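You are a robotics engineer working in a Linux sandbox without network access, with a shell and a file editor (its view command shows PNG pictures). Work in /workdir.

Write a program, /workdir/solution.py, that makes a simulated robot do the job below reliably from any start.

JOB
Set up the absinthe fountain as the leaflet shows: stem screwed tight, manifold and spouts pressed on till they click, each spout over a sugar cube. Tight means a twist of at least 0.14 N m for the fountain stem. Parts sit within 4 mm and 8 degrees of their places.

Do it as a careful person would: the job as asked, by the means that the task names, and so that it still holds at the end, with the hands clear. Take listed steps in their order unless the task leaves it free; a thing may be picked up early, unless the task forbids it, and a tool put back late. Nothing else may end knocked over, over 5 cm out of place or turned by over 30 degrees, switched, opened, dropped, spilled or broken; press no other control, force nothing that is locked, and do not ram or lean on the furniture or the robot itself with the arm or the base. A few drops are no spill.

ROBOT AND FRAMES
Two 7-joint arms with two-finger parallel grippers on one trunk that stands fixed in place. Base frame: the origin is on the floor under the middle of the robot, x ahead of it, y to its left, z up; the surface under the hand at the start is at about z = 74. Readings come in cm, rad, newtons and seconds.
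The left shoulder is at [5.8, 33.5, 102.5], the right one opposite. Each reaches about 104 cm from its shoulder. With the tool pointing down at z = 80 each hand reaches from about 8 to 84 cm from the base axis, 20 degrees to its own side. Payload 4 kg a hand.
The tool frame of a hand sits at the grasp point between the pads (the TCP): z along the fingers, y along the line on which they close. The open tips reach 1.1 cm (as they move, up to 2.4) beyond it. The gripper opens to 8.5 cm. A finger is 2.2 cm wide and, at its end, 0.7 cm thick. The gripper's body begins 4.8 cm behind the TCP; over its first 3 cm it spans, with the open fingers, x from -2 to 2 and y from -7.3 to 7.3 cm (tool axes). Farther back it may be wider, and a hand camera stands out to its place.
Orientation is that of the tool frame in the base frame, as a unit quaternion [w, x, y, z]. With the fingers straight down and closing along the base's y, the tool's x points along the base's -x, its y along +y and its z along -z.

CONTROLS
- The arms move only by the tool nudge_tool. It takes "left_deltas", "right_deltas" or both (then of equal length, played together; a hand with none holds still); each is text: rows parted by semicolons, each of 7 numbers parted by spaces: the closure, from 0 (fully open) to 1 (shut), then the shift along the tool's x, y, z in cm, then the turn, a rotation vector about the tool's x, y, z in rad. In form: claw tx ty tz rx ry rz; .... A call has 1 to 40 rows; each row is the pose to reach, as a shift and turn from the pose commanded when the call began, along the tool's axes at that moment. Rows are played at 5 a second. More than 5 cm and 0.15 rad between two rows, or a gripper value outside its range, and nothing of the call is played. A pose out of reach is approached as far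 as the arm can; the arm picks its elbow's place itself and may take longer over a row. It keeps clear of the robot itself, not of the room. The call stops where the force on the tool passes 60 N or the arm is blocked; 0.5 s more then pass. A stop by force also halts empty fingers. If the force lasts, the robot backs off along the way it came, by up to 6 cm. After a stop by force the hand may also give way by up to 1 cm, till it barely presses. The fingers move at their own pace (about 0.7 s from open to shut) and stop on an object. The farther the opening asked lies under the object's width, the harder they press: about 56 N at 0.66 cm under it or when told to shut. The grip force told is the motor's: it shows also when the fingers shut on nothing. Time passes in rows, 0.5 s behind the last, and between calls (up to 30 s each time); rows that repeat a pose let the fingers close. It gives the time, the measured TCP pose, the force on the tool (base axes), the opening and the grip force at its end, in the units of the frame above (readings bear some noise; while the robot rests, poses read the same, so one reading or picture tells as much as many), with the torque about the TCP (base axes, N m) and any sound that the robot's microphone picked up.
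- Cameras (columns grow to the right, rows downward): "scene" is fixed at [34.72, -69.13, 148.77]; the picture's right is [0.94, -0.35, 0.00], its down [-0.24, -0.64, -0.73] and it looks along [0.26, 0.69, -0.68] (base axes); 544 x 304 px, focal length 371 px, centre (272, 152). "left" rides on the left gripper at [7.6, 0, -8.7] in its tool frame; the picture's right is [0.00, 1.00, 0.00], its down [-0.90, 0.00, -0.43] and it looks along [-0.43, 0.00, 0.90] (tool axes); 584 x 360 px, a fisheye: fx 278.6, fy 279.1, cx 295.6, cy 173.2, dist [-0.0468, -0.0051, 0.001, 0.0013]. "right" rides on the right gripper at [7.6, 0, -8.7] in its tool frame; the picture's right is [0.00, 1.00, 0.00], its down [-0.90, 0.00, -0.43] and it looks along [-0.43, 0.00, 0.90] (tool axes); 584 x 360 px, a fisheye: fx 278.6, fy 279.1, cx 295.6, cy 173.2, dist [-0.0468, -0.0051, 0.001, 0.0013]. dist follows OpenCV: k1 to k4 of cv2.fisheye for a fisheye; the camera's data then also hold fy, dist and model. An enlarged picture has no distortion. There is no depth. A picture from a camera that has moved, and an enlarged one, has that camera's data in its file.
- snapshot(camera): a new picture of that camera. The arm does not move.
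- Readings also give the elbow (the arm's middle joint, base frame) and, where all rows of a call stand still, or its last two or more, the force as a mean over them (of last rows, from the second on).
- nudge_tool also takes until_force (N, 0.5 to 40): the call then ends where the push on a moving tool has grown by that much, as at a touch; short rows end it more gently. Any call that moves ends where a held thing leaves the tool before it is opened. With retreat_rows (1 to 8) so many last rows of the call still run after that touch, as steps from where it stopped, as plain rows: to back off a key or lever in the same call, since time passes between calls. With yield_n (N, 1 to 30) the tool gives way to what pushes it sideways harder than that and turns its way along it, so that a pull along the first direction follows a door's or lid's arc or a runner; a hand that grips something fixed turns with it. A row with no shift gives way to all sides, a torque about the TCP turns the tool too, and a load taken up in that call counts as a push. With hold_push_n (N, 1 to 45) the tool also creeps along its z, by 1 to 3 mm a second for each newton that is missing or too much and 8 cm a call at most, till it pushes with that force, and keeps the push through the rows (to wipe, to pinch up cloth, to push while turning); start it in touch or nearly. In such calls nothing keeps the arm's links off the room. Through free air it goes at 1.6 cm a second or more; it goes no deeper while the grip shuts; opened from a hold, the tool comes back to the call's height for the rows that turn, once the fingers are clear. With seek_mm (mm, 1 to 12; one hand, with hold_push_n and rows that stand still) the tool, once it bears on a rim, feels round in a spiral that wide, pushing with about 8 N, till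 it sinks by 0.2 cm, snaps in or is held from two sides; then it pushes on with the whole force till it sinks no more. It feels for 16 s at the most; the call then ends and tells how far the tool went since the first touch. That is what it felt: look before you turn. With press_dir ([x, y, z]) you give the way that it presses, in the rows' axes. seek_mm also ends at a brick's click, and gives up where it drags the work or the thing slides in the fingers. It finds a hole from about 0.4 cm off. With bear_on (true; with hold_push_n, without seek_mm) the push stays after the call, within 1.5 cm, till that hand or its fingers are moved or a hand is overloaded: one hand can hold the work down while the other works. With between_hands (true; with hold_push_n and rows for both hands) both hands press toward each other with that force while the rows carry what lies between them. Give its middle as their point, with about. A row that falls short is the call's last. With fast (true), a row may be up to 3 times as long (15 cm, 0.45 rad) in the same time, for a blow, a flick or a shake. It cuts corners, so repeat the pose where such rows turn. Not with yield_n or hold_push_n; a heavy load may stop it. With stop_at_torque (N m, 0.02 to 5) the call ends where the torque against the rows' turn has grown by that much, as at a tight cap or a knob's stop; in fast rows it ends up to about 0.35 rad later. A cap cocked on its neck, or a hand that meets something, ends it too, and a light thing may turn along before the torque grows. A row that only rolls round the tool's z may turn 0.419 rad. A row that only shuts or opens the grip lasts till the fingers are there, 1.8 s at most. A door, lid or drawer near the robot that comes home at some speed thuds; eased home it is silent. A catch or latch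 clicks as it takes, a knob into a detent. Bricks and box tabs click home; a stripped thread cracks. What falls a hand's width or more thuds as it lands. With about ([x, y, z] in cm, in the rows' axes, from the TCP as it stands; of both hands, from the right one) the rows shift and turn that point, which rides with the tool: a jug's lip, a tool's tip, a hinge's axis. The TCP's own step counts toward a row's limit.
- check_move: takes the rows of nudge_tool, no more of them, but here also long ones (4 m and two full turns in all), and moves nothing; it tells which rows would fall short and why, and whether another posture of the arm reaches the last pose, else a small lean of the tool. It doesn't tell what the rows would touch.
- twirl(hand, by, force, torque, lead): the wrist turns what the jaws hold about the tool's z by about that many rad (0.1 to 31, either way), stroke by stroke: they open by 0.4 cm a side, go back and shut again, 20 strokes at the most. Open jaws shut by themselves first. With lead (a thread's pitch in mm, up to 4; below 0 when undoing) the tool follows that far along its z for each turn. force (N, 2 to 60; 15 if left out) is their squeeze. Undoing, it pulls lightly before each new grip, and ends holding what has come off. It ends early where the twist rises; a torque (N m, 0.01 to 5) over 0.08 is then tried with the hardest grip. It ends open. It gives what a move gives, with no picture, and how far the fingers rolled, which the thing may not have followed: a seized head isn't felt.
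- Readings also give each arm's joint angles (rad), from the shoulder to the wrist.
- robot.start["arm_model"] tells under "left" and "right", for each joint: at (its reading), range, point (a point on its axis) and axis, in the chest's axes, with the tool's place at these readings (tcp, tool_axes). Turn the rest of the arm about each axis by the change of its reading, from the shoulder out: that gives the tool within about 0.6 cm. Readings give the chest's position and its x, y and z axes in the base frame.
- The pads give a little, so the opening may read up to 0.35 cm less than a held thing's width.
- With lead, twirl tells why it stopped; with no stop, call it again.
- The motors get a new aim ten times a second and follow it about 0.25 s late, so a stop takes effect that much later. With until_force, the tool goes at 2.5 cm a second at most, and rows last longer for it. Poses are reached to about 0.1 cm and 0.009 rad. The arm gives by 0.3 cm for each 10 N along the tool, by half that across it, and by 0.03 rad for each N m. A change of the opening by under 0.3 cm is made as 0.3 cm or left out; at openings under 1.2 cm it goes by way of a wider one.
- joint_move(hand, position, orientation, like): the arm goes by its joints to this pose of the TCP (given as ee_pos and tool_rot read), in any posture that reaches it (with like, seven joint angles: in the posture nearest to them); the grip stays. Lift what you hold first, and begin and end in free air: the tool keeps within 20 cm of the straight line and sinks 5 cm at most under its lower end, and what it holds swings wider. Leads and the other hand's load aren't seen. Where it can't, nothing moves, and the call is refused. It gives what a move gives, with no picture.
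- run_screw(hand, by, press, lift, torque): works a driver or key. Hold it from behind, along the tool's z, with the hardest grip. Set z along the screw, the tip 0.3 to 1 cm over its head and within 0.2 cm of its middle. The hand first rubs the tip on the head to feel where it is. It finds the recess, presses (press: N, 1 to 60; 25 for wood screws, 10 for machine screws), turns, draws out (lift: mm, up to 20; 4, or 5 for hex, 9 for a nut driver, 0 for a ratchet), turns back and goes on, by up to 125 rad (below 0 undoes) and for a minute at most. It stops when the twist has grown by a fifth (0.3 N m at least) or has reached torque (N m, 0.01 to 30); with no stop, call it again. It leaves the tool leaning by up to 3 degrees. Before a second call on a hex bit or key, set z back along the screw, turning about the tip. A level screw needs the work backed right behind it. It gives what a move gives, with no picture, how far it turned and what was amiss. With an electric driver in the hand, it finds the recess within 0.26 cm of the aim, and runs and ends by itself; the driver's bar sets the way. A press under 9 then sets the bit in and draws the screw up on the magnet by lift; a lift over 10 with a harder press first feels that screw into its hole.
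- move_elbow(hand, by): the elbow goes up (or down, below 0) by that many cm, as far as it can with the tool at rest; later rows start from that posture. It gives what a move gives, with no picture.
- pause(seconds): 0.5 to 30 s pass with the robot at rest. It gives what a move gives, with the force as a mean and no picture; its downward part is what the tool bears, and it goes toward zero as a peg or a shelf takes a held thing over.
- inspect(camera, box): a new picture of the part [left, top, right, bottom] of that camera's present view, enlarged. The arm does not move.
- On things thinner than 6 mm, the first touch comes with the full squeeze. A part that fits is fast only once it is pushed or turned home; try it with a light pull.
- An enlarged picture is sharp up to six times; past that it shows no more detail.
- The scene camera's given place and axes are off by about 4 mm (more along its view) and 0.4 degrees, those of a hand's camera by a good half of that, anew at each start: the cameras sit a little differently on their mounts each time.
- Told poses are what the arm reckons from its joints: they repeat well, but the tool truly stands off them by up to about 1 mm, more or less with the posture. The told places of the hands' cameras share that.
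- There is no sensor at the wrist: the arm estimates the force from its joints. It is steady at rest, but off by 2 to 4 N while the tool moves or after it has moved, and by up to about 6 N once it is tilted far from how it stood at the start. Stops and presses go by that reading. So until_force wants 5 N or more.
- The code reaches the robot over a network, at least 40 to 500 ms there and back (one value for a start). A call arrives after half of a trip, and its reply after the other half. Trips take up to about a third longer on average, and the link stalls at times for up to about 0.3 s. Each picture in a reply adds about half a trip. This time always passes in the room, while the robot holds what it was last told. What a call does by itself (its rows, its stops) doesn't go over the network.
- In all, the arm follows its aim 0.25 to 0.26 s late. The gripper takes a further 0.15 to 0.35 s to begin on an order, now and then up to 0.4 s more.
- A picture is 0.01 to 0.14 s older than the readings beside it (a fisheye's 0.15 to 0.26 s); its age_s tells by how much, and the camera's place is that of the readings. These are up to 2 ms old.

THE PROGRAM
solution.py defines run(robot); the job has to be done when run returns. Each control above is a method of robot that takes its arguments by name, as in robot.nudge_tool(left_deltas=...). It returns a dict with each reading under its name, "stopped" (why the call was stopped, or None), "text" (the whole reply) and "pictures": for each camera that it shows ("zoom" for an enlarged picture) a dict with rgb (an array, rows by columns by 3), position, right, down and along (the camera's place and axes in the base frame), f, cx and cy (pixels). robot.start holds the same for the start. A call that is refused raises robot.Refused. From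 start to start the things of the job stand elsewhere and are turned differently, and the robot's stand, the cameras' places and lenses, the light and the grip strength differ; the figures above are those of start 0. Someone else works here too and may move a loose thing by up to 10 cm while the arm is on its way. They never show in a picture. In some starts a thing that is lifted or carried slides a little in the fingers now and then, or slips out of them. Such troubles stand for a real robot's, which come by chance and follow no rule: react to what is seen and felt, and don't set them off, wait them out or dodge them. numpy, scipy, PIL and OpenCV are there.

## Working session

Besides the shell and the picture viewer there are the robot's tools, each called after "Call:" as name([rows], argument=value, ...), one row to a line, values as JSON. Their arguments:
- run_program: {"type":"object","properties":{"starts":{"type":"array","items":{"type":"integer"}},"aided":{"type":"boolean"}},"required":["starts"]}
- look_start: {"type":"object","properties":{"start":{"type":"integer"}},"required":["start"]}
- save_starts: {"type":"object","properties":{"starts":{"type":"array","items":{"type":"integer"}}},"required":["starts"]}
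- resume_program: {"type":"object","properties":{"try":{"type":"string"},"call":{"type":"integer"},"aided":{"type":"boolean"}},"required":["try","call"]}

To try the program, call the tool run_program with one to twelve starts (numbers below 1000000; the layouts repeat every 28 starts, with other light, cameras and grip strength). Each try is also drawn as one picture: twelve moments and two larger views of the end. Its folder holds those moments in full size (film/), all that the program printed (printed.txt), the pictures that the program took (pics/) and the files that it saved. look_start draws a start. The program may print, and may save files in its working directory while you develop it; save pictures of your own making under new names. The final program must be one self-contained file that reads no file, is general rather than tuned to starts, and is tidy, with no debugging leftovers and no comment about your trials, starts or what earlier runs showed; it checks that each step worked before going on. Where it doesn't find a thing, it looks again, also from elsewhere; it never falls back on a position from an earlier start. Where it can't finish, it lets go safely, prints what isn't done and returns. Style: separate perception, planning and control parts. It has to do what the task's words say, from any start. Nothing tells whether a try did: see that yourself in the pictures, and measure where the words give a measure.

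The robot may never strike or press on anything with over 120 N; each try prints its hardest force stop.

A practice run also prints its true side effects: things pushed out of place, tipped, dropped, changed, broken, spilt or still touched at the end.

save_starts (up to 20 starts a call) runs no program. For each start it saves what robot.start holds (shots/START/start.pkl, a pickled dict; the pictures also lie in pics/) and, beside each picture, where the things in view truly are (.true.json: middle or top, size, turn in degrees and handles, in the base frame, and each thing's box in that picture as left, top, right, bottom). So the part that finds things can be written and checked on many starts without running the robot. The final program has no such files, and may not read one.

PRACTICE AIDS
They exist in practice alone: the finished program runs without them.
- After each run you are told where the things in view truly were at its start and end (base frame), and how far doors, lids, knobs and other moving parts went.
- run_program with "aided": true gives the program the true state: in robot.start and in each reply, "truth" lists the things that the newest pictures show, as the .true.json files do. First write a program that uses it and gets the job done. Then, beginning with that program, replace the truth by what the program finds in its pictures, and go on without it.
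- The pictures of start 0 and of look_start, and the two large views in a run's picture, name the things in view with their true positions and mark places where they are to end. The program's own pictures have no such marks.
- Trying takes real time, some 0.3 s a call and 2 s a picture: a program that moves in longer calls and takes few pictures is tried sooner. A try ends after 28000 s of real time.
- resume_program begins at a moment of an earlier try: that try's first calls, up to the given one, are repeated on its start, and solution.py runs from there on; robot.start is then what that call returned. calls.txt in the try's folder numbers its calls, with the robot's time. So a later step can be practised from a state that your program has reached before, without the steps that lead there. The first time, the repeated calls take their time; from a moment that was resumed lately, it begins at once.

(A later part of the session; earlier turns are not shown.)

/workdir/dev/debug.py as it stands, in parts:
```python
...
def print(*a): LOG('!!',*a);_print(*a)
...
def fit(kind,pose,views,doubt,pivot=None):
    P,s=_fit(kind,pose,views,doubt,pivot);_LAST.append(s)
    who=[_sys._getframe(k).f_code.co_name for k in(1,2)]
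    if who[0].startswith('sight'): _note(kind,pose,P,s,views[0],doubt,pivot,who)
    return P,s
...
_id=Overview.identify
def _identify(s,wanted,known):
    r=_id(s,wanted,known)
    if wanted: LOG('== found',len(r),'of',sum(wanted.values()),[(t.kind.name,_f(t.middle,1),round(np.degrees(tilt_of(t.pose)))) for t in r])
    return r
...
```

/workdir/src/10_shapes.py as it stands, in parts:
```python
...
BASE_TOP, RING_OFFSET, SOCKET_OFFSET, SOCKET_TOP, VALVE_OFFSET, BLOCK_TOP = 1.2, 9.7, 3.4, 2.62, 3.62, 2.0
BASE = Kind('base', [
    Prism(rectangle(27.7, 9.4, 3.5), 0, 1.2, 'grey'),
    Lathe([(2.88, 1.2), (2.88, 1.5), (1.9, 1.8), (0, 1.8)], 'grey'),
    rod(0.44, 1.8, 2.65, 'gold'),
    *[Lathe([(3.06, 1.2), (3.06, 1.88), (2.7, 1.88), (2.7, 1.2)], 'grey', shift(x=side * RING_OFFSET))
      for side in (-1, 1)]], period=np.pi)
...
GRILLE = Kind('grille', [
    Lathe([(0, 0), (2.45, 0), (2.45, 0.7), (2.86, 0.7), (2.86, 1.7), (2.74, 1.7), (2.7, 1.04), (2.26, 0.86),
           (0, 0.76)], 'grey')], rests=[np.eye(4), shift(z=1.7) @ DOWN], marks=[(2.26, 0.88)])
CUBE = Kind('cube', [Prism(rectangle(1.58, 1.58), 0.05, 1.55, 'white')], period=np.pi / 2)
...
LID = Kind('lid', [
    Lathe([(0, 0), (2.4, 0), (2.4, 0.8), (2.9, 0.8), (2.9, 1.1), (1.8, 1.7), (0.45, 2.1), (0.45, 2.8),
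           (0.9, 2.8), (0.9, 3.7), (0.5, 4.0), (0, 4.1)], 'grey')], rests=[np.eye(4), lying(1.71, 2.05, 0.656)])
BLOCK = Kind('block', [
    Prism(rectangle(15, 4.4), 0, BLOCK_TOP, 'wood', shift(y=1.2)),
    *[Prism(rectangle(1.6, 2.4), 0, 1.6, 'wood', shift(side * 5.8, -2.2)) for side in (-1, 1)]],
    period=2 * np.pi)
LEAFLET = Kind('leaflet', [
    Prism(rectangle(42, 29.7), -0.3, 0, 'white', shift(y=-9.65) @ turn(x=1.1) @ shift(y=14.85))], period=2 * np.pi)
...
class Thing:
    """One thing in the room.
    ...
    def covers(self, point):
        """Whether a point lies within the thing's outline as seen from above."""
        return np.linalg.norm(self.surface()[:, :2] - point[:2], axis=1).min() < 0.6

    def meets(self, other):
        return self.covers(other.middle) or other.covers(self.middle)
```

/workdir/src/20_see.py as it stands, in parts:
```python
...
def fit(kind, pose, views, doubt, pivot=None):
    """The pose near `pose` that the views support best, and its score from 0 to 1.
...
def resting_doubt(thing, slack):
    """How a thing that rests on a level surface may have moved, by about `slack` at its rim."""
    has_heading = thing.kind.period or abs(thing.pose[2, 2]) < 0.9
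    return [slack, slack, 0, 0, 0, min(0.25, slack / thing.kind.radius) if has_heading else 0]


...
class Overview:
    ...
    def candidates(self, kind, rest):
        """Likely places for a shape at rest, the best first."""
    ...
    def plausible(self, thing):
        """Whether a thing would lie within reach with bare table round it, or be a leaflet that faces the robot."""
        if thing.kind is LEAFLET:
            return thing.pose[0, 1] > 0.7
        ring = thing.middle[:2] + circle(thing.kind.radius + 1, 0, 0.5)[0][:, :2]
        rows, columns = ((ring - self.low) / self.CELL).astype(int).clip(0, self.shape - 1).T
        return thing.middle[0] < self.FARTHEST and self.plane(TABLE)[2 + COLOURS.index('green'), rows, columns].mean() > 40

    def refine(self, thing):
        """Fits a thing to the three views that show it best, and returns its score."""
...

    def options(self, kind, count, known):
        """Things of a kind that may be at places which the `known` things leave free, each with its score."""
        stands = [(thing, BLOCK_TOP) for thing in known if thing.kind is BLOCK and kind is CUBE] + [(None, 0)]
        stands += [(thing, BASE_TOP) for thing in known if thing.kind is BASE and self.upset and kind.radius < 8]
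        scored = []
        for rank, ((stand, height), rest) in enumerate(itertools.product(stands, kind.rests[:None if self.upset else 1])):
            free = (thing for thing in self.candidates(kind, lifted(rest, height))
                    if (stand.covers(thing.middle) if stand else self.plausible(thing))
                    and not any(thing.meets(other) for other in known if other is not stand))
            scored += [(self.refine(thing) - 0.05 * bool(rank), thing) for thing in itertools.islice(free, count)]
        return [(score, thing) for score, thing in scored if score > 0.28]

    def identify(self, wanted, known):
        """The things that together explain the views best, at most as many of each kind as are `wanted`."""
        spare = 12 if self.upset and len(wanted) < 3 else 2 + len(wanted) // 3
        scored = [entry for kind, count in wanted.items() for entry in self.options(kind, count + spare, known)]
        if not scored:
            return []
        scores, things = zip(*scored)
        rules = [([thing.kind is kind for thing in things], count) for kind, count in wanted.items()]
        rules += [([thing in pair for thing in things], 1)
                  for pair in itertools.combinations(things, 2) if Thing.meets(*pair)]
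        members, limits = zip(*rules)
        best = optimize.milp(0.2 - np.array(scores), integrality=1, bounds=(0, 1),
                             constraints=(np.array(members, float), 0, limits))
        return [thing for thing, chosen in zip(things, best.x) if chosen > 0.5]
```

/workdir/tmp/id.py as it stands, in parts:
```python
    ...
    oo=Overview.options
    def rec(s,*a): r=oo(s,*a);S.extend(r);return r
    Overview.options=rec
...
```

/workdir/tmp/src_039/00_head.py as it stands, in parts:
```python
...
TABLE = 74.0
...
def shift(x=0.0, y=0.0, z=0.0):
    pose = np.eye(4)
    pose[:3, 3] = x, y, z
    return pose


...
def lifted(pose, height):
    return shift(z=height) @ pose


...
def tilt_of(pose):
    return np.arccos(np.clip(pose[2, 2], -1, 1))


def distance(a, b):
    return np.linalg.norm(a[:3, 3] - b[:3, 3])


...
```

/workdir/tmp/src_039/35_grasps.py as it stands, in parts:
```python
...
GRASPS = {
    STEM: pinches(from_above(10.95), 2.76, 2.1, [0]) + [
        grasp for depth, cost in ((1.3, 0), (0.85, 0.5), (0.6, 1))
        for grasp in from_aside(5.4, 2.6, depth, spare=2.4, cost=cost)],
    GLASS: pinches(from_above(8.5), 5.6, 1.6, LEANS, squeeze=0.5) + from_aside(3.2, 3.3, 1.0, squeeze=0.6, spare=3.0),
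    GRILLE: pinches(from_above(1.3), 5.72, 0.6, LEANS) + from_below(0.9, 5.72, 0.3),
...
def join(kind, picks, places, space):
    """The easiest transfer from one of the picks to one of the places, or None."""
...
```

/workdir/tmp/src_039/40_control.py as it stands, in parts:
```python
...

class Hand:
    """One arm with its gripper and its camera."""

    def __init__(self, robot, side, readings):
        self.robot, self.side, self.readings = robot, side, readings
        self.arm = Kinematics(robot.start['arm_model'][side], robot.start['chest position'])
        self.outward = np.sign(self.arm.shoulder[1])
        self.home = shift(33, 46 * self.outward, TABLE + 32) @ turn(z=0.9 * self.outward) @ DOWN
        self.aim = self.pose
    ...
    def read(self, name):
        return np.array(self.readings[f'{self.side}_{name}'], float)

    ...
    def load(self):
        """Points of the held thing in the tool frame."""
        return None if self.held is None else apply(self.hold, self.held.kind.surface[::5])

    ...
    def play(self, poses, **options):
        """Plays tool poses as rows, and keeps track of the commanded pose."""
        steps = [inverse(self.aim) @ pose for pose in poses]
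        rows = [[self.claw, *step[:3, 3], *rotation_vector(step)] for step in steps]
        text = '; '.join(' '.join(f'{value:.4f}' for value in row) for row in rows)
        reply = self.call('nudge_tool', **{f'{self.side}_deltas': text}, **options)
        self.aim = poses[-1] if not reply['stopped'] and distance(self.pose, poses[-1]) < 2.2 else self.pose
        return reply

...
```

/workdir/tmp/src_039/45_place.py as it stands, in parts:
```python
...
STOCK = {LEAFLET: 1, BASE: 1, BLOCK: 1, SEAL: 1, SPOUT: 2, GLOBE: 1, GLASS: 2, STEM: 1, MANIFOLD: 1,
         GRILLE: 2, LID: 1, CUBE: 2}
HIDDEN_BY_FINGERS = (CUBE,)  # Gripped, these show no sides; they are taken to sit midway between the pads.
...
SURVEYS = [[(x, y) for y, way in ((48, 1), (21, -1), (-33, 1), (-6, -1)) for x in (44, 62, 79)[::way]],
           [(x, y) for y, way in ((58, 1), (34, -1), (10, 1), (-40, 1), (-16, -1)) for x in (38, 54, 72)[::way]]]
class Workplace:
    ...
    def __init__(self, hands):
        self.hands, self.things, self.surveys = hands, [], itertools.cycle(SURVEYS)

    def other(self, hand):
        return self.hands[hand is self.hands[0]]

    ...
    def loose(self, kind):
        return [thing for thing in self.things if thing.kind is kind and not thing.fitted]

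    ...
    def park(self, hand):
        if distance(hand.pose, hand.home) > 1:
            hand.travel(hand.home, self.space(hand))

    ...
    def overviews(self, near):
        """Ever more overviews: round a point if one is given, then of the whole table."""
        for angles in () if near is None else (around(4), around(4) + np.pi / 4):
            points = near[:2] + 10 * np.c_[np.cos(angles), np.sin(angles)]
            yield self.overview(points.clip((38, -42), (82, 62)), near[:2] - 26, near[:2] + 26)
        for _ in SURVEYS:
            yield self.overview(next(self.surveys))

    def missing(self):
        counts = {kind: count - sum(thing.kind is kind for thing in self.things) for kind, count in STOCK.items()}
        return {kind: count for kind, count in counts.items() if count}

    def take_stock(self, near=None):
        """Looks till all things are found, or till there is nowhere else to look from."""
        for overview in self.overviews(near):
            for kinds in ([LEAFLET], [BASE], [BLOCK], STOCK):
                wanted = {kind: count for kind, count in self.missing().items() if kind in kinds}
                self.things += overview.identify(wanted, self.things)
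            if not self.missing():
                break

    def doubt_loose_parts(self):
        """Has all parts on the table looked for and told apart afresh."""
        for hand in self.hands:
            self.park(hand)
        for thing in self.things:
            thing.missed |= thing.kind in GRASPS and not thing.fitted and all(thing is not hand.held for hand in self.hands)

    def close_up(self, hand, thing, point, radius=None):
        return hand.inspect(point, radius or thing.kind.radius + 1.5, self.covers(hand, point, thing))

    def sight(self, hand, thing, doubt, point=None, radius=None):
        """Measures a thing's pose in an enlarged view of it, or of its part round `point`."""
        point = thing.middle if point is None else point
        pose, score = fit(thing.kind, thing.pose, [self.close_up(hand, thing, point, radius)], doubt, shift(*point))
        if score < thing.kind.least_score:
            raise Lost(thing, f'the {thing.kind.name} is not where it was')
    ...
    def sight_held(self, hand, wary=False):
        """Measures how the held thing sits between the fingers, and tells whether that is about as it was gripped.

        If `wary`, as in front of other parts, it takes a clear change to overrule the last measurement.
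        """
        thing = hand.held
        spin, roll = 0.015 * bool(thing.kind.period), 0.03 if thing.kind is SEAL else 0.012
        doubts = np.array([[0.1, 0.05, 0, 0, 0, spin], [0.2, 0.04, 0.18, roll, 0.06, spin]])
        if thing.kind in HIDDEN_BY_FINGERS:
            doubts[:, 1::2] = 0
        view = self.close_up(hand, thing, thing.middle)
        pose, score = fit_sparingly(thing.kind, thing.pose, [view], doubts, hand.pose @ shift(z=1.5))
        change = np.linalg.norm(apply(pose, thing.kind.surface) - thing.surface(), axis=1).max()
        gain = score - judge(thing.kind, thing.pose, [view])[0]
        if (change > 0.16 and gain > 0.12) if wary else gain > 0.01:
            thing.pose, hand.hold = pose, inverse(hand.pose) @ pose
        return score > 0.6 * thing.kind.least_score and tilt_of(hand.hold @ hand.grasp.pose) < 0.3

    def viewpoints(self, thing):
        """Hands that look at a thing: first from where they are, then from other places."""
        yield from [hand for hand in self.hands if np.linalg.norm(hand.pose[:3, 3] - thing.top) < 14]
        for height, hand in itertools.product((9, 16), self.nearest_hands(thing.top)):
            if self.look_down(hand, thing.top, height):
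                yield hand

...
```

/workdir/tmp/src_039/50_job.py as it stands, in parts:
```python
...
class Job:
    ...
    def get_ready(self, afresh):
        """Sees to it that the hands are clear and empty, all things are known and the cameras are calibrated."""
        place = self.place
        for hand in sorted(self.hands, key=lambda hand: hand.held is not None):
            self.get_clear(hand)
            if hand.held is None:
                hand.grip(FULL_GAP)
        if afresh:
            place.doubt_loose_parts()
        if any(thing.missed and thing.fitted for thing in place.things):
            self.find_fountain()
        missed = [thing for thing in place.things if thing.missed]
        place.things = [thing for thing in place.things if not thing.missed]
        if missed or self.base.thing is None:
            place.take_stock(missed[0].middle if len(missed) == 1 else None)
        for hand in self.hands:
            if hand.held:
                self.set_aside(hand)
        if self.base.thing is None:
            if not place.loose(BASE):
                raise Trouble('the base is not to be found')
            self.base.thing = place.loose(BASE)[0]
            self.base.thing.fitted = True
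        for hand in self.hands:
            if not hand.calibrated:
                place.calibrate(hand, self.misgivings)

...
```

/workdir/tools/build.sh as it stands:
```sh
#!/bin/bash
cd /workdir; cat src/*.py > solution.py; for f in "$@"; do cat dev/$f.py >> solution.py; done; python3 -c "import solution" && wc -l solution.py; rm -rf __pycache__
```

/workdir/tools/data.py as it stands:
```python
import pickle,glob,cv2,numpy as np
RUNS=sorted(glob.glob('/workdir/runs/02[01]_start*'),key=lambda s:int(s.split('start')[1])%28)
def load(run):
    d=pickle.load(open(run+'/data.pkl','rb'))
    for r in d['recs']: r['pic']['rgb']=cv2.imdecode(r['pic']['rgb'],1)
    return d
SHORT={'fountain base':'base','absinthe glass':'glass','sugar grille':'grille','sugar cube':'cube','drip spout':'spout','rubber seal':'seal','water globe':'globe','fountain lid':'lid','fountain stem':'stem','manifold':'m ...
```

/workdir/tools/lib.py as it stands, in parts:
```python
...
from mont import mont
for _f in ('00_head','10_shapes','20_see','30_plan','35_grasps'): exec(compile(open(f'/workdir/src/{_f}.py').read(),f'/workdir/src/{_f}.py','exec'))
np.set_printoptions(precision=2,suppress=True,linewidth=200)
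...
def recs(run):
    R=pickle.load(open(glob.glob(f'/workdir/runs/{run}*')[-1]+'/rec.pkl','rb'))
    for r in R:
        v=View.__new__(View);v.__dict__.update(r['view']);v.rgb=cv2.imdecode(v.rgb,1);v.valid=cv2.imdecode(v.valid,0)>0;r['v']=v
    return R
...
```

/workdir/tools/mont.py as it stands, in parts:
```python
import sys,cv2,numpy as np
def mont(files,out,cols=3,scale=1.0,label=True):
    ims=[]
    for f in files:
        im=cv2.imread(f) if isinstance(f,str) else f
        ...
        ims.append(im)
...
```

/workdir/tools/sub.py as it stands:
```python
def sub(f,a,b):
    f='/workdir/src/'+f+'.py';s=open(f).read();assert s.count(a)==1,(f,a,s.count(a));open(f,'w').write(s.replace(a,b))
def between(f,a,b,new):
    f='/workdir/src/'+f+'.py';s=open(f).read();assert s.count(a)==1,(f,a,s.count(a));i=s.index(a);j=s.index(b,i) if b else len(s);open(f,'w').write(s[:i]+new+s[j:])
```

```bash
cd /workdir; cat > tools/co.py <<'EOF'
import sys,glob,pickle,numpy as np
for pre in sys.argv[1:]:
  for d in sorted(glob.glob(f'/workdir/runs/{pre}*')):
    R=pickle.load(open(d+'/rec.pkl','rb'));o=[]
    for a,b in zip(R,R[1:]):
        if a['kind']=='grille' and b['kind']=='cube' and a['n']==b['n'] and a['truth'] and b['truth']:
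            g=min(a['truth'],key=lambda t:np.linalg.norm(a['P'][:2,3]-t['centre'][:2]));c=min(b['truth'],key=lambda t:np.linalg.norm(b['P'][:2,3]-t['centre'][:2]))
            o.append(f"{np.linalg.norm(np.subtract(g['centre'],c['centre'])[:2]):.2f}({np.linalg.norm((a['P']-b['P'])[:2,3]):.2f})")
    print(d[-11:],' '.join(o))
EOF
python3 tools/co.py 037 039
```

```text
037_start36 0.00(0.03) 0.10(0.06) 0.00(0.02) 0.14(0.10)
037_start37 0.14(0.13) 0.00(0.09) 0.10(0.15) 0.10(0.08)
037_start38 0.14(0.04) 0.10(0.09) 0.14(0.04) 0.10(0.09)
037_start39 0.00(0.05) 0.30(0.26) 0.10(0.05) 0.30(0.25)
037_start40 0.00(0.04) 0.14(0.10) 0.00(0.05) 0.14(0.12)
037_start41 0.10(0.09) 0.00(0.04) 0.10(0.09) 0.00(0.05)
039_start56 0.00(0.08) 0.22(0.22) 0.00(0.09) 0.22(0.21)
039_start57 0.10(0.09) 0.00(0.08) 0.10(0.09) 0.00(0.13)
039_start58 0.10(0.14) 0.10(0.03) 0.10(0.14) 0.00(0.28) 0.00(0.29) 0.00(0.21)
039_start59 0.10(0.09) 0.14(0.11) 0.10(0.09) 0.14(0.15)
039_start60 
039_start61 0.10(0.13) 0.20(0.15) 0.20(0.15) 0.20(0.14) 0.20(0.14) 0.14(0.15)
039_start62 0.14(0.13) 0.00(0.01) 0.10(0.11) 0.10(0.02)
039_start63 0.10(0.08) 0.22(0.22) 0.10(0.09) 0.20(0.21)
```

```bash
cd /workdir; cat > tmp/e1.py <<'EOF'
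exec(open('/workdir/tools/sub.py').read())
sub('40_control',"""        self.aim = poses[-1] if not reply['stopped'] and distance(self.pose, poses[-1]) < 2.2 else self.pose
""","""        reached = distance(self.pose, poses[-1]) < 1.5 + GIVE * np.linalg.norm(self.force)
        self.aim = poses[-1] if reached and not reply['stopped'] else self.pose
""")
sub('40_control',"""class Hand:""","""GIVE = 0.13  # How far at most the tool stays behind its aim for each newton on it.


class Hand:""")
sub('45_place',"""        return score > 0.6 * thing.kind.least_score and tilt_of(hand.hold @ hand.grasp.pose) < 0.3
""","""        shows = score > 0.6 * thing.kind.least_score or thing.kind in HIDDEN_BY_FINGERS
        return shows and tilt_of(hand.hold @ hand.grasp.pose) < 0.3
""")
f='20_see'
between(f,'    def options(self, kind, count, known):','        if not scored:','''    def options(self, kind, count, known):
        """Things of a kind that may be at places which the `known` things leave free, each with its score."""
        stands = [(thing, BLOCK_TOP, 0) for thing in known if thing.kind is BLOCK and kind is CUBE] + [(None, 0, 0)]
        if self.upset and kind not in (LEAFLET, BASE, BLOCK):
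            # The colour of the marble lends false support to whatever is grey or white.
            stands += [(thing, BASE_TOP, 0.22 * (kind.solids[0].colour in ('grey', 'white')))
                       for thing in known if thing.kind is BASE]
        rests = kind.rests[:None if self.upset else 1]
        for rank, ((stand, height, discount), rest) in enumerate(itertools.product(stands, rests)):
            free = (thing for thing in self.candidates(kind, lifted(rest, height))
                    if (stand.covers(thing.middle) if stand else self.plausible(thing))
                    and not any(thing.meets(other) for other in known if other is not stand))
            for thing in itertools.islice(free, count):
                yield self.refine(thing) - 0.05 * bool(rank) - discount, thing

    def identify(self, wanted, known, phantoms=()):
        """The things that together explain the views best, at most as many of each kind as are `wanted`.

        One counts for less for each of the `phantoms`, things that were missed, that it resembles.
        """
        spare = 12 if self.upset and len(wanted) < 3 else 2 + len(wanted) // 3
        scored = [(score - 0.12 * sum(map(thing.resembles, phantoms)), thing)
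                  for kind, count in wanted.items() for score, thing in self.options(kind, count + spare, known)]
        scored = [(score, thing) for score, thing in scored if score > 0.28]
''')
sub('10_shapes',"""    def meets(self, other):
        return self.covers(other.middle) or other.covers(self.middle)
""","""    def meets(self, other):
        return self.covers(other.middle) or other.covers(self.middle)

    def resembles(self, other):
        return self.kind is other.kind and np.linalg.norm(self.middle - other.middle) < 1.5
""")
f='45_place'
sub(f,"self.hands, self.things, self.surveys = hands, [], itertools.cycle(SURVEYS)","self.hands, self.surveys = hands, itertools.cycle(SURVEYS)\n        self.things, self.phantoms = [], []")
between(f,'    def take_stock(self, near=None):','    def close_up(self','''    def take_stock(self, near=None):
        """Looks till all things are found, or till there is nowhere else to look from."""
        for overview in self.overviews(near):
            for kinds in ([LEAFLET], [BASE], [BLOCK], STOCK):
                wanted = {kind: count for kind, count in self.missing().items() if kind in kinds}
                self.things += overview.identify(wanted, self.things, self.phantoms)
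            if not self.missing():
                return
        self.phantoms.clear()

    def look_for_missed(self, afresh):
        """Looks for the things that were missed or, `afresh`, for all loose parts, to tell them apart anew."""
        missed = [thing for thing in self.things if thing.missed]
        self.phantoms += missed
        if afresh:
            for hand in self.hands:
                self.park(hand)
            missed += [thing for kind in GRASPS for thing in self.loose(kind)
                       if thing not in [hand.held for hand in self.hands]]
        self.things = [thing for thing in self.things if thing not in missed]
        if missed:
            self.take_stock(missed[0].middle if len(missed) == 1 else None)

''')
f='50_job'
sub(f,"""        if afresh:
            place.doubt_loose_parts()
""","")
sub(f,"""        missed = [thing for thing in place.things if thing.missed]
        place.things = [thing for thing in place.things if not thing.missed]
        if missed or self.base.thing is None:
            place.take_stock(missed[0].middle if len(missed) == 1 else None)
""","""        place.look_for_missed(afresh)
        if self.base.thing is None:
            place.take_stock()
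""")
EOF
python3 tmp/e1.py; sed -i 's/def _identify(s,wanted,known):/def _identify(s,wanted,*a):/; s/r=_id(s,wanted,known)/r=_id(s,wanted,*a)/' dev/debug.py; cat dev/drop.py dev/top.py
```

```text
def _drops(self):
    self.get_ready(False);place=self.place;rng=np.random.default_rng(int(place.things[1].middle[0]*100))
    for kind in (GRILLE,LID,MANIFOLD,SEAL,GLOBE,GLASS):
        for thing in place.loose(kind):
            for k in range(4):
                try:
                    space=place.space(without=thing)
                    st=min(stances(itertools.product(self.by_arm,[g for g in GRASPS[kind] if g.fits]),kind,thing.pose,space).values(),key=lambda s:s.cost)
                    hand=self.by_arm[st.arm];self.pick(hand,thing,st)
                    spot=free_poses(kind,np.eye(4),place.space())[0];h=rng.uniform(3,8) if kind in(GLASS,GLOBE) else rng.uniform(6,18)
                    a=rng.uniform(0,6.3);way=np.array([np.cos(a),np.sin(a),0])*rng.uniform(0.3,1.5)
                    tool=shift(*spot[:2,3]-thing.pose[:2,3]-4*way[:2],h-RISE)@hand.aim
                    if hand.arm.solve(tool) is None: tool=lifted(hand.aim,h-RISE)
                    place.go(hand,tool);hand.held=None;hand.claw=0
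                    hand.play([shift(*way*j)@tool for j in range(1,7)])
                    hand.line(lifted(hand.aim,14));hand.call('pause',seconds=3);hand.snapshot(np.zeros((0,4)))
                    ts=[t for t in _TRUTH[0] if t['name']==_LONG[kind.name]];t=min(ts,key=lambda t:np.linalg.norm(thing.middle[:2]-t['centre'][:2]))
                    _print(f"{kind.name} h{h:.0f} v{5*np.linalg.norm(way):.0f} -> tilt {t['tilt']} z {t['foot_top_z']} off {np.linalg.norm(thing.middle[:2]-t['centre'][:2]):.0f}")
                    thing.pose=shift(*t['centre'][:2],TABLE)@turn(z=np.radians(t['yaw']))
                    place.look_down(hand,thing.middle,14);place.close_up(hand,thing,thing.middle,7)
                    if t['tilt']>5: LOG('TOPPLED',t);break
                except (Trouble,ValueError) as e:
                    _print(kind.name,e);[self.get_clear(h) for h in self.hands];break
Job.run=_drops

def _topple(self,thing,rest):
    kind=thing.kind;place=self.place;arms=list(self.by_arm);space=place.space(without=thing)
    for spot in free_poses(kind,rest,place.space())[:12]:
        try: T=plan_transfer(arms,Thing(kind,spot),thing.pose,space,Counter())
        except Trouble: continue
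        if T.meeting or T.final and kind is not SEAL: break
    hand=self.by_arm[T.place.arm];self.pick(hand,thing,T.place)
    if T.meeting: hand=self.hand_over(T.meeting[1],T.meeting[0])
    self.put_down(hand,T.pick);thing.missed=True
class _Spot:
    def __init__(s,kind,goal): s.kind,s.goal=kind,goal
def _test(self):
    self.get_ready(False);place=self.place
    cases=[(SEAL,1),(GLASS,1),(MANIFOLD,1),(SEAL,1)] if place.things[1].middle[0]>51 else [(SEAL,2),(MANIFOLD,5),(GLASS,1)]
    for j,(kind,k) in enumerate(cases):
        if j==3: GRASPS[SEAL][:]=[g for i,g in enumerate(GRASPS[SEAL]) if i not in(1,2)]
        try:
            thing=place.loose(kind)[0];others=place.loose(kind)[1:];goal=thing.pose.copy()
            LOG('== TOPPLE',kind.name,k);_topple(self,thing,kind.rests[k]);LOG('== TOPPLED',_f(thing.middle))
        except Trouble as e: print('topple',kind.name,k,e)
        for o in others: o.kind=copy.copy(o.kind)
        for n in range(4):
            try:
                STOCK[kind]-=len(others)
                try: self.get_ready(False)
                finally: STOCK[kind]+=len(others)
                hand,st=self.bring(_Spot(kind,goal));thing=hand.held;self.put_down(hand,st)
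                thing.upset=True;P=place.sight_loose(hand,thing);print(kind.name,k,'back, tilt',round(np.degrees(tilt_of(P))),'off',round(distance(P,goal),2));break
            except Trouble as e: print(kind.name,k,e)
        for o in others: o.kind=kind
        self.misgivings.clear()
    thing=place.loose(GLOBE)[0];rest=lying(4.75,5.5,-0.3 if place.things[1].middle[0]>51 else 0.1)
    holds=list(itertools.product(self.by_arm,GRASPS[GLOBE]));space=place.space(without=thing);picks=stances(holds,GLOBE,thing.pose,space)
    st=next(st for spot in free_poses(GLOBE,rest,space) for st in stances(picks,GLOBE,spot,space).values())
    hand=self.by_arm[st.arm];self.pick(hand,thing,picks[st.arm,st.grasp]);self.put_down(hand,st)
    for k in range(3):
        place.look_down(hand,thing.middle,22);hand.call('pause',seconds=8);place.close_up(hand,thing,thing.middle,12);print([t for t in _TRUTH[0] if 'globe' in t['name']])
Job.run=_test
```

```bash
cd /workdir; tools/build.sh debug; python3 tmp/id.py 037_start40 037_start41 2>&1 | tail -5
```

```text
2021 solution.py
037_start40 0 66s 
037_start41 0 65s 
```

```bash
cd /workdir; sed -i 's/def rec(s,\*a): r=oo(s,\*a)/def rec(s,*a): r=list(oo(s,*a))/' tmp/id.py; python3 tmp/id.py 037_start40 039_start58 2>&1 | tail -5 & python3 tmp/id.py 037_start41 039_start61 | tail -5; wait
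```

```text
037_start41 16 63s leafl.69 base.75 block.78/cub.78 seal.93 spout.65 spout.60 globe.69 glass.66 glass.67 stem.55 manif.73 grill.78/lid.78 grill.77/lid.78 lid.69/gri.63 cube.78/blo.78 cube.72/blo.78
039_start61 16 59s leafl.66 base.68 block.73/cub.72 seal.88 spout.62 spout.64 globe.66 glass.61 glass.55 stem.54/cub.46 manif.71 grill.72/lid.77 grill.71/lid.72 lid.72/gri.64 cube.72/blo.73 cube.70/blo.73
037_start40 16 64s leafl.69 base.65 block.67/cub.72 seal.89 spout.58 spout.55 globe.58 glass.55 glass.50/glo.39 stem.55 manif.67 grill.67/lid.69 grill.60/lid.64 lid.66/gri.59 cube.72/blo.67 cube.68/blo.67
039_start58 16 63s leafl.71 base.73 block.74/cub.72 seal.92 spout.62 spout.62 globe.71 glass.62 glass.66 stem.56 manif.73 grill.78/lid.79 grill.74/lid.76 lid.67/gri.58 cube.72/blo.74 cube.69/blo.74
```

```bash
cd /workdir; cat > tmp/lg.py <<'EOF'
exec(open('/workdir/tools/lib.py').read())
for run in sys.argv[1:]:
    o=[]
    for r in recs(run):
        if r['kind'] in('grille','lid') and 'sight_loose' in r['who'] and r['truth']:
            P=r['P'];S=[]
            for k in(GRILLE,LID):
                t=Thing(k,shift(*P[:2,3],TABLE));S.append(fit(k,t.pose,[r['v']],resting_doubt(t,.45))[1])
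            o.append(f"{r['kind'][0]} {S[0]:.2f}/{S[1]:.2f}")
    print(run,' | '.join(o))
EOF
python3 tmp/lg.py 037_start{36,37,38,39,40,41} & python3 tmp/lg.py 039_start{56,57,58,59,61,62,63}; wait
```

```text
037_start36 g 0.59/0.56 | g 0.66/0.61 | l 0.43/0.84
037_start37 g 0.70/0.62 | g 0.72/0.60 | l 0.42/0.87
037_start38 g 0.67/0.61 | g 0.59/0.58 | l 0.51/0.65
037_start39 g 0.75/0.65 | g 0.76/0.66 | l 0.42/0.90
037_start40 g 0.71/0.64 | g 0.73/0.64 | l 0.42/0.87
037_start41 g 0.71/0.64 | g 0.72/0.64 | l 0.44/0.89
039_start56 g 0.73/0.65 | g 0.75/0.68 | l 0.46/0.81
039_start57 g 0.74/0.64 | g 0.74/0.63 | g 0.72/0.64 | g 0.72/0.64 | l 0.43/0.92 | l 0.47/0.78
039_start58 g 0.73/0.64 | g 0.74/0.67 | g 0.73/0.67 | g 0.73/0.67 | l 0.40/0.90
039_start59 g 0.70/0.62 | g 0.71/0.65 | l 0.45/0.88
039_start61 g 0.68/0.59 | g 0.70/0.63 | l 0.42/0.89
039_start62 g 0.73/0.62 | g 0.71/0.61 | l 0.47/0.80
039_start63 g 0.75/0.64 | g 0.80/0.67 | l 0.42/0.84
```

```bash
cd /workdir; cat > tmp/e1.py <<'EOF'
exec(open('/workdir/tools/sub.py').read())
f='45_place'
between(f,'    def take_stock(self, near=None):','    def look_for_missed','''    def take_stock(self, near=None):
        """Looks till all things are found, or till there is nowhere else to look from."""
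        confusable = {LID, GRILLE} <= set(self.missing())
        for overview in self.overviews(near):
            for kinds in ([LEAFLET], [BASE], [BLOCK], STOCK):
                wanted = {kind: count for kind, count in self.missing().items() if kind in kinds}
                self.things += overview.identify(wanted, self.things, self.phantoms)
            if not self.missing():
                break
        else:
            self.phantoms.clear()
        if confusable and self.loose(LID):
            self.tell_lid_from_grilles()

    def tell_lid_from_grilles(self):
        """From afar they look alike; the one that is clearly a lid when seen close up becomes the lid."""
        lid = self.loose(LID)[0]
        for thing in [lid] + self.loose(GRILLE):
            if max(tilt_of(lid.pose), tilt_of(thing.pose)) < 0.1:
                for hand in itertools.islice(self.viewpoints(thing), 1):
                    views, doubt = [self.close_up(hand, thing, thing.middle)], resting_doubt(thing, 0.45)
                    if fit(LID, thing.pose, views, doubt)[1] > fit(GRILLE, thing.pose, views, doubt)[1] + 0.07:
                        lid.kind, thing.kind = thing.kind, LID
                        return

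''')
EOF
python3 tmp/e1.py; python3 - <<'EOF'
s=open('/workdir/dev/debug.py').read()
s=s.replace("if who[0].startswith('sight'):","if who[0].startswith(('sight','tell')):")
open('/workdir/dev/debug.py','w').write(s)
EOF
tools/build.sh debug
```

```text
2036 solution.py
```

Call:
run_program(starts=[64,65,66,67,68,69,84,85], aided=true)

```text
start 64: the program ran to its end; ended at 1075 s after 490 calls; force stops 0; side effects: none; picture: runs/040_start64/film.png
truly, at the start (base frame, cm): fountain base middle [43.6, 13.1, 75.5], turned 15.0 degrees; absinthe glass middle [66.3, 23.8, 78.4], turned -168.0 degrees; sugar grille middle [65.6, 9.2, 74.8], turned -146.0 degrees; sugar cube middle [68.4, -15.2, 76.8], turned -80.0 degrees; absinthe glass middle [59.4, 40.4, 78.4], turned 69.0 degrees; sugar grille middle [43.4, 29.9, 74.8], turned 134.0 degrees; sugar cube middle [69.5, -18.9, 76.8], turned -66.0 degrees; drip spout middle [52.6, -36.2, 74.7], turned -55.0 degrees; drip spout middle [52.9, -24.4, 74.7], turned -21.0 degrees; rubber seal middle [54.6, -12.9, 75.5], turned -85.0 degrees; water globe middle [81.9, -29.3, 79.5], turned -152.0 degrees; fountain lid middle [40.8, -19.7, 76.0], turned 67.0 degrees; fountain stem middle [58.8, -1.3, 75.6], turned -151.0 degrees; manifold middle [41.8, -6.1, 76.5], turned 146.0 degrees; fountain leaflet middle [85.6, 4.7, 87.3], turned -92.0 degrees; spout block middle [67.8, -17.4, 75.0], turned -73.0 degrees
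truly, at the end (base frame, cm): fountain base middle [43.6, 13.2, 75.5], turned 15.0 degrees; absinthe glass middle [53.1, 15.8, 79.6], turned -168.0 degrees; sugar grille middle [53.2, 15.8, 84.1], turned -146.0 degrees; sugar cube middle [53.1, 15.8, 84.8], turned -75.0 degrees; absinthe glass middle [34.1, 10.7, 79.6], turned 9.0 degrees; sugar grille middle [34.2, 10.6, 84.1], turned 89.0 degrees; sugar cube middle [34.2, 10.7, 84.8], turned -75.0 degrees; drip spout middle [37.3, 11.4, 90.0], turned -165.0 degrees; drip spout middle [49.8, 14.9, 90.0], turned 15.0 degrees; rubber seal middle [43.6, 13.2, 90.9], turned -52.0 degrees; water globe middle [43.7, 13.2, 96.1], turned -106.0 degrees; fountain lid middle [43.7, 13.2, 102.9], turned 97.0 degrees; fountain stem middle [43.6, 13.2, 82.0], turned -87.0 degrees; manifold middle [43.6, 13.2, 89.3], turned -164.0 degrees
Setback: the left fingers did not close on the seal.

start 65: the program ran to its end; ended at 1263 s after 553 calls; force stops 0; side effects: none; picture: runs/040_start65/film.png
truly, at the start (base frame, cm): fountain base middle [59.9, 5.6, 75.5], turned -84.0 degrees; absinthe glass middle [56.6, 30.1, 78.4], turned 139.0 degrees; sugar grille middle [65.3, 39.7, 74.8], turned 153.0 degrees; sugar cube middle [74.2, -10.4, 76.8], turned -102.0 degrees; absinthe glass middle [56.1, 56.4, 78.4], turned 120.0 degrees; sugar grille middle [78.3, 47.0, 74.8], turned -73.0 degrees; sugar cube middle [73.8, -14.2, 76.8], turned -88.0 degrees; drip spout middle [56.7, -34.8, 74.7], turned 94.0 degrees; drip spout middle [68.7, -36.2, 74.7], turned 30.0 degrees; rubber seal middle [39.9, -27.9, 75.5], turned -138.0 degrees; water globe middle [35.5, -7.3, 79.5], turned 129.0 degrees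; fountain lid middle [44.8, 10.6, 76.0], turned -77.0 degrees; fountain stem middle [71.1, 29.9, 75.6], turned -2.0 degrees; manifold middle [46.8, 20.7, 76.5], turned -7.0 degrees; spout block middle [72.8, -12.2, 75.0], turned -95.0 degrees
truly, at the end (base frame, cm): fountain base middle [59.9, 5.5, 75.5], turned -84.0 degrees; absinthe glass middle [59.0, 15.2, 79.6], turned 115.0 degrees; sugar grille middle [59.0, 15.2, 84.1], turned 134.0 degrees; sugar cube middle [59.1, 15.2, 84.8], turned -85.0 degrees; absinthe glass middle [60.8, -4.2, 79.6], turned 50.0 degrees; sugar grille middle [60.8, -4.2, 84.1], turned -126.0 degrees; sugar cube middle [60.9, -4.2, 84.8], turned -85.0 degrees; drip spout middle [60.5, -0.9, 90.0], turned -85.0 degrees; drip spout middle [59.2, 12.0, 90.0], turned 96.0 degrees; rubber seal middle [60.0, 5.5, 90.9], turned -155.0 degrees; water globe middle [60.0, 5.4, 96.1], turned 165.0 degrees; fountain lid middle [60.0, 5.5, 102.9], turned -72.0 degrees; fountain stem middle [59.9, 5.5, 82.0], turned 108.0 degrees; manifold middle [59.9, 5.5, 89.3], turned -84.0 degrees
Setback: the left fingers did not close on the grille.
Setback: the manifold slipped out of the left hand.
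Setback: the seal slipped out of the left hand.

start 66: the program ran to its end; ended at 1338 s after 534 calls; force stops 0; side effects: none; picture: runs/040_start66/film.png
truly, at the start (base frame, cm): fountain base middle [54.4, 24.6, 75.5], turned -8.0 degrees; absinthe glass middle [52.0, 37.8, 78.4], turned -141.0 degrees; sugar grille middle [65.9, 47.6, 74.8], turned 96.0 degrees; sugar cube middle [69.9, -13.0, 76.8], turned -99.0 degrees; absinthe glass middle [57.3, 52.5, 78.4], turned 66.0 degrees; sugar grille middle [75.8, 35.7, 74.8], turned -70.0 degrees; sugar cube middle [69.8, -16.8, 76.8], turned -85.0 degrees; drip spout middle [78.8, -7.2, 74.7], turned 126.0 degrees; drip spout middle [37.9, -27.3, 74.7], turned -7.0 degrees; rubber seal middle [59.1, -34.2, 75.5], turned -149.0 degrees; water globe middle [76.3, -35.0, 79.5], turned -120.0 degrees; fountain lid middle [57.7, -16.4, 76.0], turned -120.0 degrees; fountain stem middle [71.9, 6.8, 75.6], turned -160.0 degrees; manifold middle [53.9, 7.1, 76.5], turned -62.0 degrees; spout block middle [68.6, -14.9, 75.0], turned -92.0 degrees
truly, at the end (base frame, cm): fountain base middle [54.4, 24.6, 75.5], turned -9.0 degrees; absinthe glass middle [44.8, 26.2, 79.6], turned -149.0 degrees; sugar grille middle [44.9, 26.2, 84.1], turned 72.0 degrees; sugar cube middle [44.8, 26.3, 84.8], turned -10.0 degrees; absinthe glass middle [64.2, 23.1, 79.6], turned 42.0 degrees; sugar grille middle [64.3, 23.2, 84.1], turned -79.0 degrees; sugar cube middle [64.3, 23.2, 84.8], turned -98.0 degrees; drip spout middle [48.0, 25.6, 90.0], turned 170.0 degrees; drip spout middle [60.8, 23.6, 90.0], turned -9.0 degrees; rubber seal middle [54.5, 24.6, 90.9], turned -111.0 degrees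; water globe middle [54.5, 24.7, 96.1], turned -69.0 degrees; fountain lid middle [54.5, 24.6, 102.9], turned -84.0 degrees; fountain stem middle [54.4, 24.6, 82.0], turned -93.0 degrees; manifold middle [54.4, 24.6, 89.3], turned -9.0 degrees
Setback: the spout slipped out of the left hand.

start 67: the program ran to its end; ended at 1174 s after 481 calls; force stops 0; side effects: none; picture: runs/040_start67/film.png
truly, at the start (base frame, cm): fountain base middle [60.0, 5.0, 75.5], turned -90.0 degrees; absinthe glass middle [69.7, 15.4, 78.4], turned -5.0 degrees; sugar grille middle [46.0, 26.4, 74.8], turned 109.0 degrees; sugar cube middle [69.3, -17.8, 76.8], turned -76.0 degrees; absinthe glass middle [64.5, 55.6, 78.4], turned 16.0 degrees; sugar grille middle [49.3, 7.2, 74.8], turned -173.0 degrees; sugar cube middle [70.6, -21.4, 76.8], turned -62.0 degrees; drip spout middle [78.8, 2.3, 74.7], turned -118.0 degrees; drip spout middle [78.4, -8.4, 74.7], turned -90.0 degrees; rubber seal middle [54.1, -41.1, 75.5], turned 15.0 degrees; water globe middle [69.5, -43.2, 79.5], turned 129.0 degrees; fountain lid middle [47.4, -1.7, 76.0], turned 55.0 degrees; fountain stem middle [71.8, 35.4, 75.6], turned -18.0 degrees; manifold middle [69.7, 0.6, 76.5], turned -83.0 degrees; spout block middle [68.8, -20.0, 75.0], turned -69.0 degrees
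truly, at the end (base frame, cm): fountain base middle [60.0, 5.0, 75.5], turned -90.0 degrees; absinthe glass middle [60.0, 14.7, 79.6], turned -6.0 degrees; sugar grille middle [60.1, -4.8, 84.1], turned 94.0 degrees; sugar cube middle [60.2, 14.7, 84.8], turned -91.0 degrees; absinthe glass middle [60.0, -4.8, 79.6], turned -29.0 degrees; sugar grille middle [60.1, 14.7, 84.1], turned -143.0 degrees; sugar cube middle [60.1, -4.9, 84.8], turned -89.0 degrees; drip spout middle [60.0, 11.5, 90.0], turned 90.0 degrees; drip spout middle [60.0, -1.5, 90.0], turned -90.0 degrees; rubber seal middle [60.0, 5.0, 90.9], turned -18.0 degrees; water globe middle [60.0, 5.0, 96.1], turned 174.0 degrees; fountain lid middle [60.0, 5.0, 102.9], turned 70.0 degrees; fountain stem middle [60.0, 5.0, 82.0], turned 107.0 degrees; manifold middle [60.0, 5.0, 89.3], turned -90.0 degrees

start 68: the program ran to its end; ended at 1008 s after 448 calls; force stops 0; side effects: none; picture: runs/040_start68/film.png
truly, at the start (base frame, cm): fountain base middle [54.8, 2.6, 75.5], turned -90.0 degrees; absinthe glass middle [51.2, 23.5, 78.4], turned -73.0 degrees; sugar grille middle [68.4, 2.3, 74.8], turned -106.0 degrees; sugar cube middle [70.9, -11.6, 76.8], turned -89.0 degrees; absinthe glass middle [66.3, 25.3, 78.4], turned -69.0 degrees; sugar grille middle [47.0, 38.5, 74.8], turned 179.0 degrees; sugar cube middle [71.5, -15.4, 76.8], turned -75.0 degrees; drip spout middle [62.8, 12.5, 74.7], turned 89.0 degrees; drip spout middle [47.3, -19.5, 74.7], turned 75.0 degrees; rubber seal middle [49.7, -34.6, 75.5], turned 74.0 degrees; water globe middle [78.4, -34.8, 79.5], turned -92.0 degrees; fountain lid middle [55.7, -25.9, 76.0], turned -80.0 degrees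; fountain stem middle [60.6, 43.1, 75.6], turned -116.0 degrees; manifold middle [35.9, -7.3, 76.5], turned -113.0 degrees; spout block middle [70.0, -13.7, 75.0], turned -82.0 degrees; fountain leaflet middle [86.3, 6.5, 87.3], turned -90.0 degrees
truly, at the end (base frame, cm): fountain base middle [54.8, 2.6, 75.5], turned -90.0 degrees; absinthe glass middle [54.8, 12.4, 79.6], turned -86.0 degrees; sugar grille middle [54.9, 12.4, 84.1], turned -90.0 degrees; sugar cube middle [55.1, 12.4, 84.8], turned -90.0 degrees; absinthe glass middle [55.0, -7.3, 79.6], turned -99.0 degrees; sugar grille middle [55.1, -7.3, 84.1], turned 134.0 degrees; sugar cube middle [55.0, -7.3, 84.8], turned -89.0 degrees; drip spout middle [54.8, 9.1, 90.0], turned 90.0 degrees; drip spout middle [54.9, -3.9, 90.0], turned -89.0 degrees; rubber seal middle [54.9, 2.6, 90.9], turned 106.0 degrees; water globe middle [54.9, 2.7, 96.1], turned -62.0 degrees; fountain lid middle [54.9, 2.7, 102.9], turned -65.0 degrees; fountain stem middle [54.8, 2.6, 82.0], turned 90.0 degrees; manifold middle [54.8, 2.6, 89.3], turned -89.0 degrees

start 69: the program ran to its end; ended at 704 s after 288 calls; force stops 0; side effects: fount spout1 is still touched; picture: runs/040_start69/film.png
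truly, at the start (base frame, cm): fountain base middle [61.0, 10.2, 75.5], turned 168.0 degrees; absinthe glass middle [64.2, 34.6, 78.4], turned -26.0 degrees; sugar grille middle [42.7, 24.5, 74.8], turned 47.0 degrees; sugar cube middle [67.2, -6.1, 76.8], turned -99.0 degrees; absinthe glass middle [71.8, 50.3, 78.4], turned 42.0 degrees; sugar grille middle [53.2, 35.3, 74.8], turned -117.0 degrees; sugar cube middle [67.1, -9.9, 76.8], turned -85.0 degrees; drip spout middle [39.9, -13.3, 74.7], turned 161.0 degrees; drip spout middle [79.5, -13.4, 74.7], turned -156.0 degrees; rubber seal middle [45.8, -26.5, 75.5], turned -72.0 degrees; water globe middle [72.6, -27.2, 79.5], turned -63.0 degrees; fountain lid middle [46.8, -2.2, 76.0], turned -178.0 degrees; fountain stem middle [61.9, 24.0, 75.6], turned -11.0 degrees; manifold middle [37.9, 10.2, 76.5], turned -133.0 degrees; spout block middle [65.9, -8.0, 75.0], turned -92.0 degrees; fountain leaflet middle [87.9, 15.0, 87.3], turned -90.0 degrees
truly, at the end (base frame, cm): fountain base middle [61.0, 10.3, 75.5], turned 168.0 degrees; absinthe glass middle [51.4, 12.4, 79.6], turned -53.0 degrees; sugar grille middle [51.4, 12.4, 84.1], turned 36.0 degrees; sugar cube middle [51.6, 12.3, 84.8], turned -102.0 degrees; absinthe glass middle [70.5, 8.2, 79.6], turned 1.0 degrees; sugar grille middle [70.5, 8.2, 84.1], turned -128.0 degrees; sugar cube middle [70.6, 8.3, 84.8], turned -102.0 degrees; drip spout middle [43.1, -19.5, 90.8], turned 13.0 degrees; drip spout middle [79.5, -13.4, 74.7], turned -156.0 degrees; rubber seal middle [45.8, -26.5, 75.5], turned -72.0 degrees; water globe middle [72.6, -27.2, 79.5], turned -63.0 degrees; fountain lid middle [46.8, -2.2, 76.0], turned -178.0 degrees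; fountain stem middle [61.0, 10.3, 82.0], turned -96.0 degrees; manifold middle [61.0, 10.3, 89.3], turned 168.0 degrees; spout block middle [65.9, -8.0, 75.0], turned -92.0 degrees
Setback: the left arm finds no clear way.
Setback: the left arm finds no clear way.
Setback: the left arm finds no clear way.
Setback: the left arm finds no clear way.
Setback: the left arm finds no clear way.
Setback: the left arm finds no clear way.
Setback: the left arm finds no clear way.
Setback: the left arm finds no clear way.
Setback: the left arm finds no clear way.
Setback: the left arm finds no clear way.
Not done: a spout is not in its place.
Not done: a spout is not in its place.
Not done: a seal is not in its place.
Not done: a globe is not in its place.
Not done: a lid is not in its place.

start 84: the program ran to its end; ended at 1212 s after 516 calls; force stops 0; side effects: none; picture: runs/040_start84/film.png
truly, at the start (base frame, cm): fountain base middle [51.2, 11.3, 75.5], turned -88.0 degrees; absinthe glass middle [76.8, 37.5, 78.4], turned 29.0 degrees; sugar grille middle [77.4, 17.0, 74.8], turned 146.0 degrees; sugar cube middle [68.1, -5.9, 76.8], turned -59.0 degrees; absinthe glass middle [67.3, 58.1, 78.4], turned 40.0 degrees; sugar grille middle [56.5, 45.2, 74.8], turned 159.0 degrees; sugar cube middle [70.4, -8.9, 76.8], turned -45.0 degrees; drip spout middle [67.3, 6.2, 74.7], turned 24.0 degrees; drip spout middle [67.6, 14.3, 74.7], turned 10.0 degrees; rubber seal middle [55.3, -13.9, 75.5], turned 82.0 degrees; water globe middle [78.1, -32.3, 79.5], turned -93.0 degrees; fountain lid middle [56.5, -32.9, 76.0], turned 6.0 degrees; fountain stem middle [80.7, 46.6, 75.6], turned 170.0 degrees; manifold middle [46.9, -13.5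, 76.5], turned 113.0 degrees; spout block middle [68.3, -8.2, 75.0], turned -52.0 degrees
truly, at the end (base frame, cm): fountain base middle [51.2, 11.3, 75.5], turned -88.0 degrees; absinthe glass middle [50.8, 21.2, 79.6], turned 16.0 degrees; sugar grille middle [51.7, 1.4, 84.1], turned 134.0 degrees; sugar cube middle [51.0, 21.2, 84.8], turned 3.0 degrees; absinthe glass middle [51.6, 1.5, 79.6], turned -3.0 degrees; sugar grille middle [50.8, 21.2, 84.1], turned 131.0 degrees; sugar cube middle [51.7, 1.4, 84.8], turned -86.0 degrees; drip spout middle [51.4, 4.9, 90.0], turned -87.0 degrees; drip spout middle [50.9, 17.8, 90.0], turned 93.0 degrees; rubber seal middle [51.2, 11.3, 90.9], turned 101.0 degrees; water globe middle [51.1, 11.3, 96.1], turned -51.0 degrees; fountain lid middle [51.1, 11.3, 102.9], turned 54.0 degrees; fountain stem middle [51.2, 11.3, 82.0], turned 47.0 degrees; manifold middle [51.2, 11.3, 89.3], turned 92.0 degrees
Setback: the cube does not sit as it should.
Setback: the spout slipped out of the left hand.

start 85: the program ran to its end; ended at 1091 s after 469 calls; force stops 0; side effects: none; picture: runs/040_start85/film.png
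truly, at the start (base frame, cm): fountain base middle [54.4, 7.0, 75.5], turned -76.0 degrees; absinthe glass middle [68.9, 43.5, 78.4], turned -64.0 degrees; sugar grille middle [55.7, 35.8, 74.8], turned 144.0 degrees; sugar cube middle [70.8, -9.7, 76.8], turned -106.0 degrees; absinthe glass middle [37.0, 18.7, 78.4], turned -70.0 degrees; sugar grille middle [45.5, 33.2, 74.8], turned 100.0 degrees; sugar cube middle [70.2, -13.4, 76.8], turned -92.0 degrees; drip spout middle [38.1, -36.7, 74.7], turned -89.0 degrees; drip spout middle [79.6, -25.5, 74.7], turned -63.0 degrees; rubber seal middle [40.0, -8.8, 75.5], turned 74.0 degrees; water globe middle [62.1, -43.1, 79.5], turned 165.0 degrees; fountain lid middle [56.0, -24.5, 76.0], turned 48.0 degrees; fountain stem middle [70.6, 16.4, 75.6], turned -92.0 degrees; manifold middle [45.5, -23.3, 76.5], turned -95.0 degrees; spout block middle [69.3, -11.4, 75.0], turned -99.0 degrees; fountain leaflet middle [87.9, 5.0, 87.3], turned -90.0 degrees
truly, at the end (base frame, cm): fountain base middle [54.4, 6.9, 75.5], turned -76.0 degrees; absinthe glass middle [56.7, -2.5, 79.6], turned -110.0 degrees; sugar grille middle [56.8, -2.5, 84.1], turned 113.0 degrees; sugar cube middle [52.1, 16.6, 84.8], turned -77.0 degrees; absinthe glass middle [52.0, 16.5, 79.6], turned -56.0 degrees; sugar grille middle [52.2, 16.5, 84.1], turned 84.0 degrees; sugar cube middle [56.8, -2.3, 84.8], turned -76.0 degrees; drip spout middle [55.9, 0.6, 90.0], turned -76.0 degrees; drip spout middle [52.9, 13.2, 90.0], turned 103.0 degrees; rubber seal middle [54.4, 6.9, 90.9], turned 86.0 degrees; water globe middle [54.4, 6.9, 96.1], turned -136.0 degrees; fountain lid middle [54.5, 6.8, 102.9], turned 62.0 degrees; fountain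 stem middle [54.4, 6.9, 82.0], turned 121.0 degrees; manifold middle [54.4, 6.9, 89.3], turned -77.0 degrees
```

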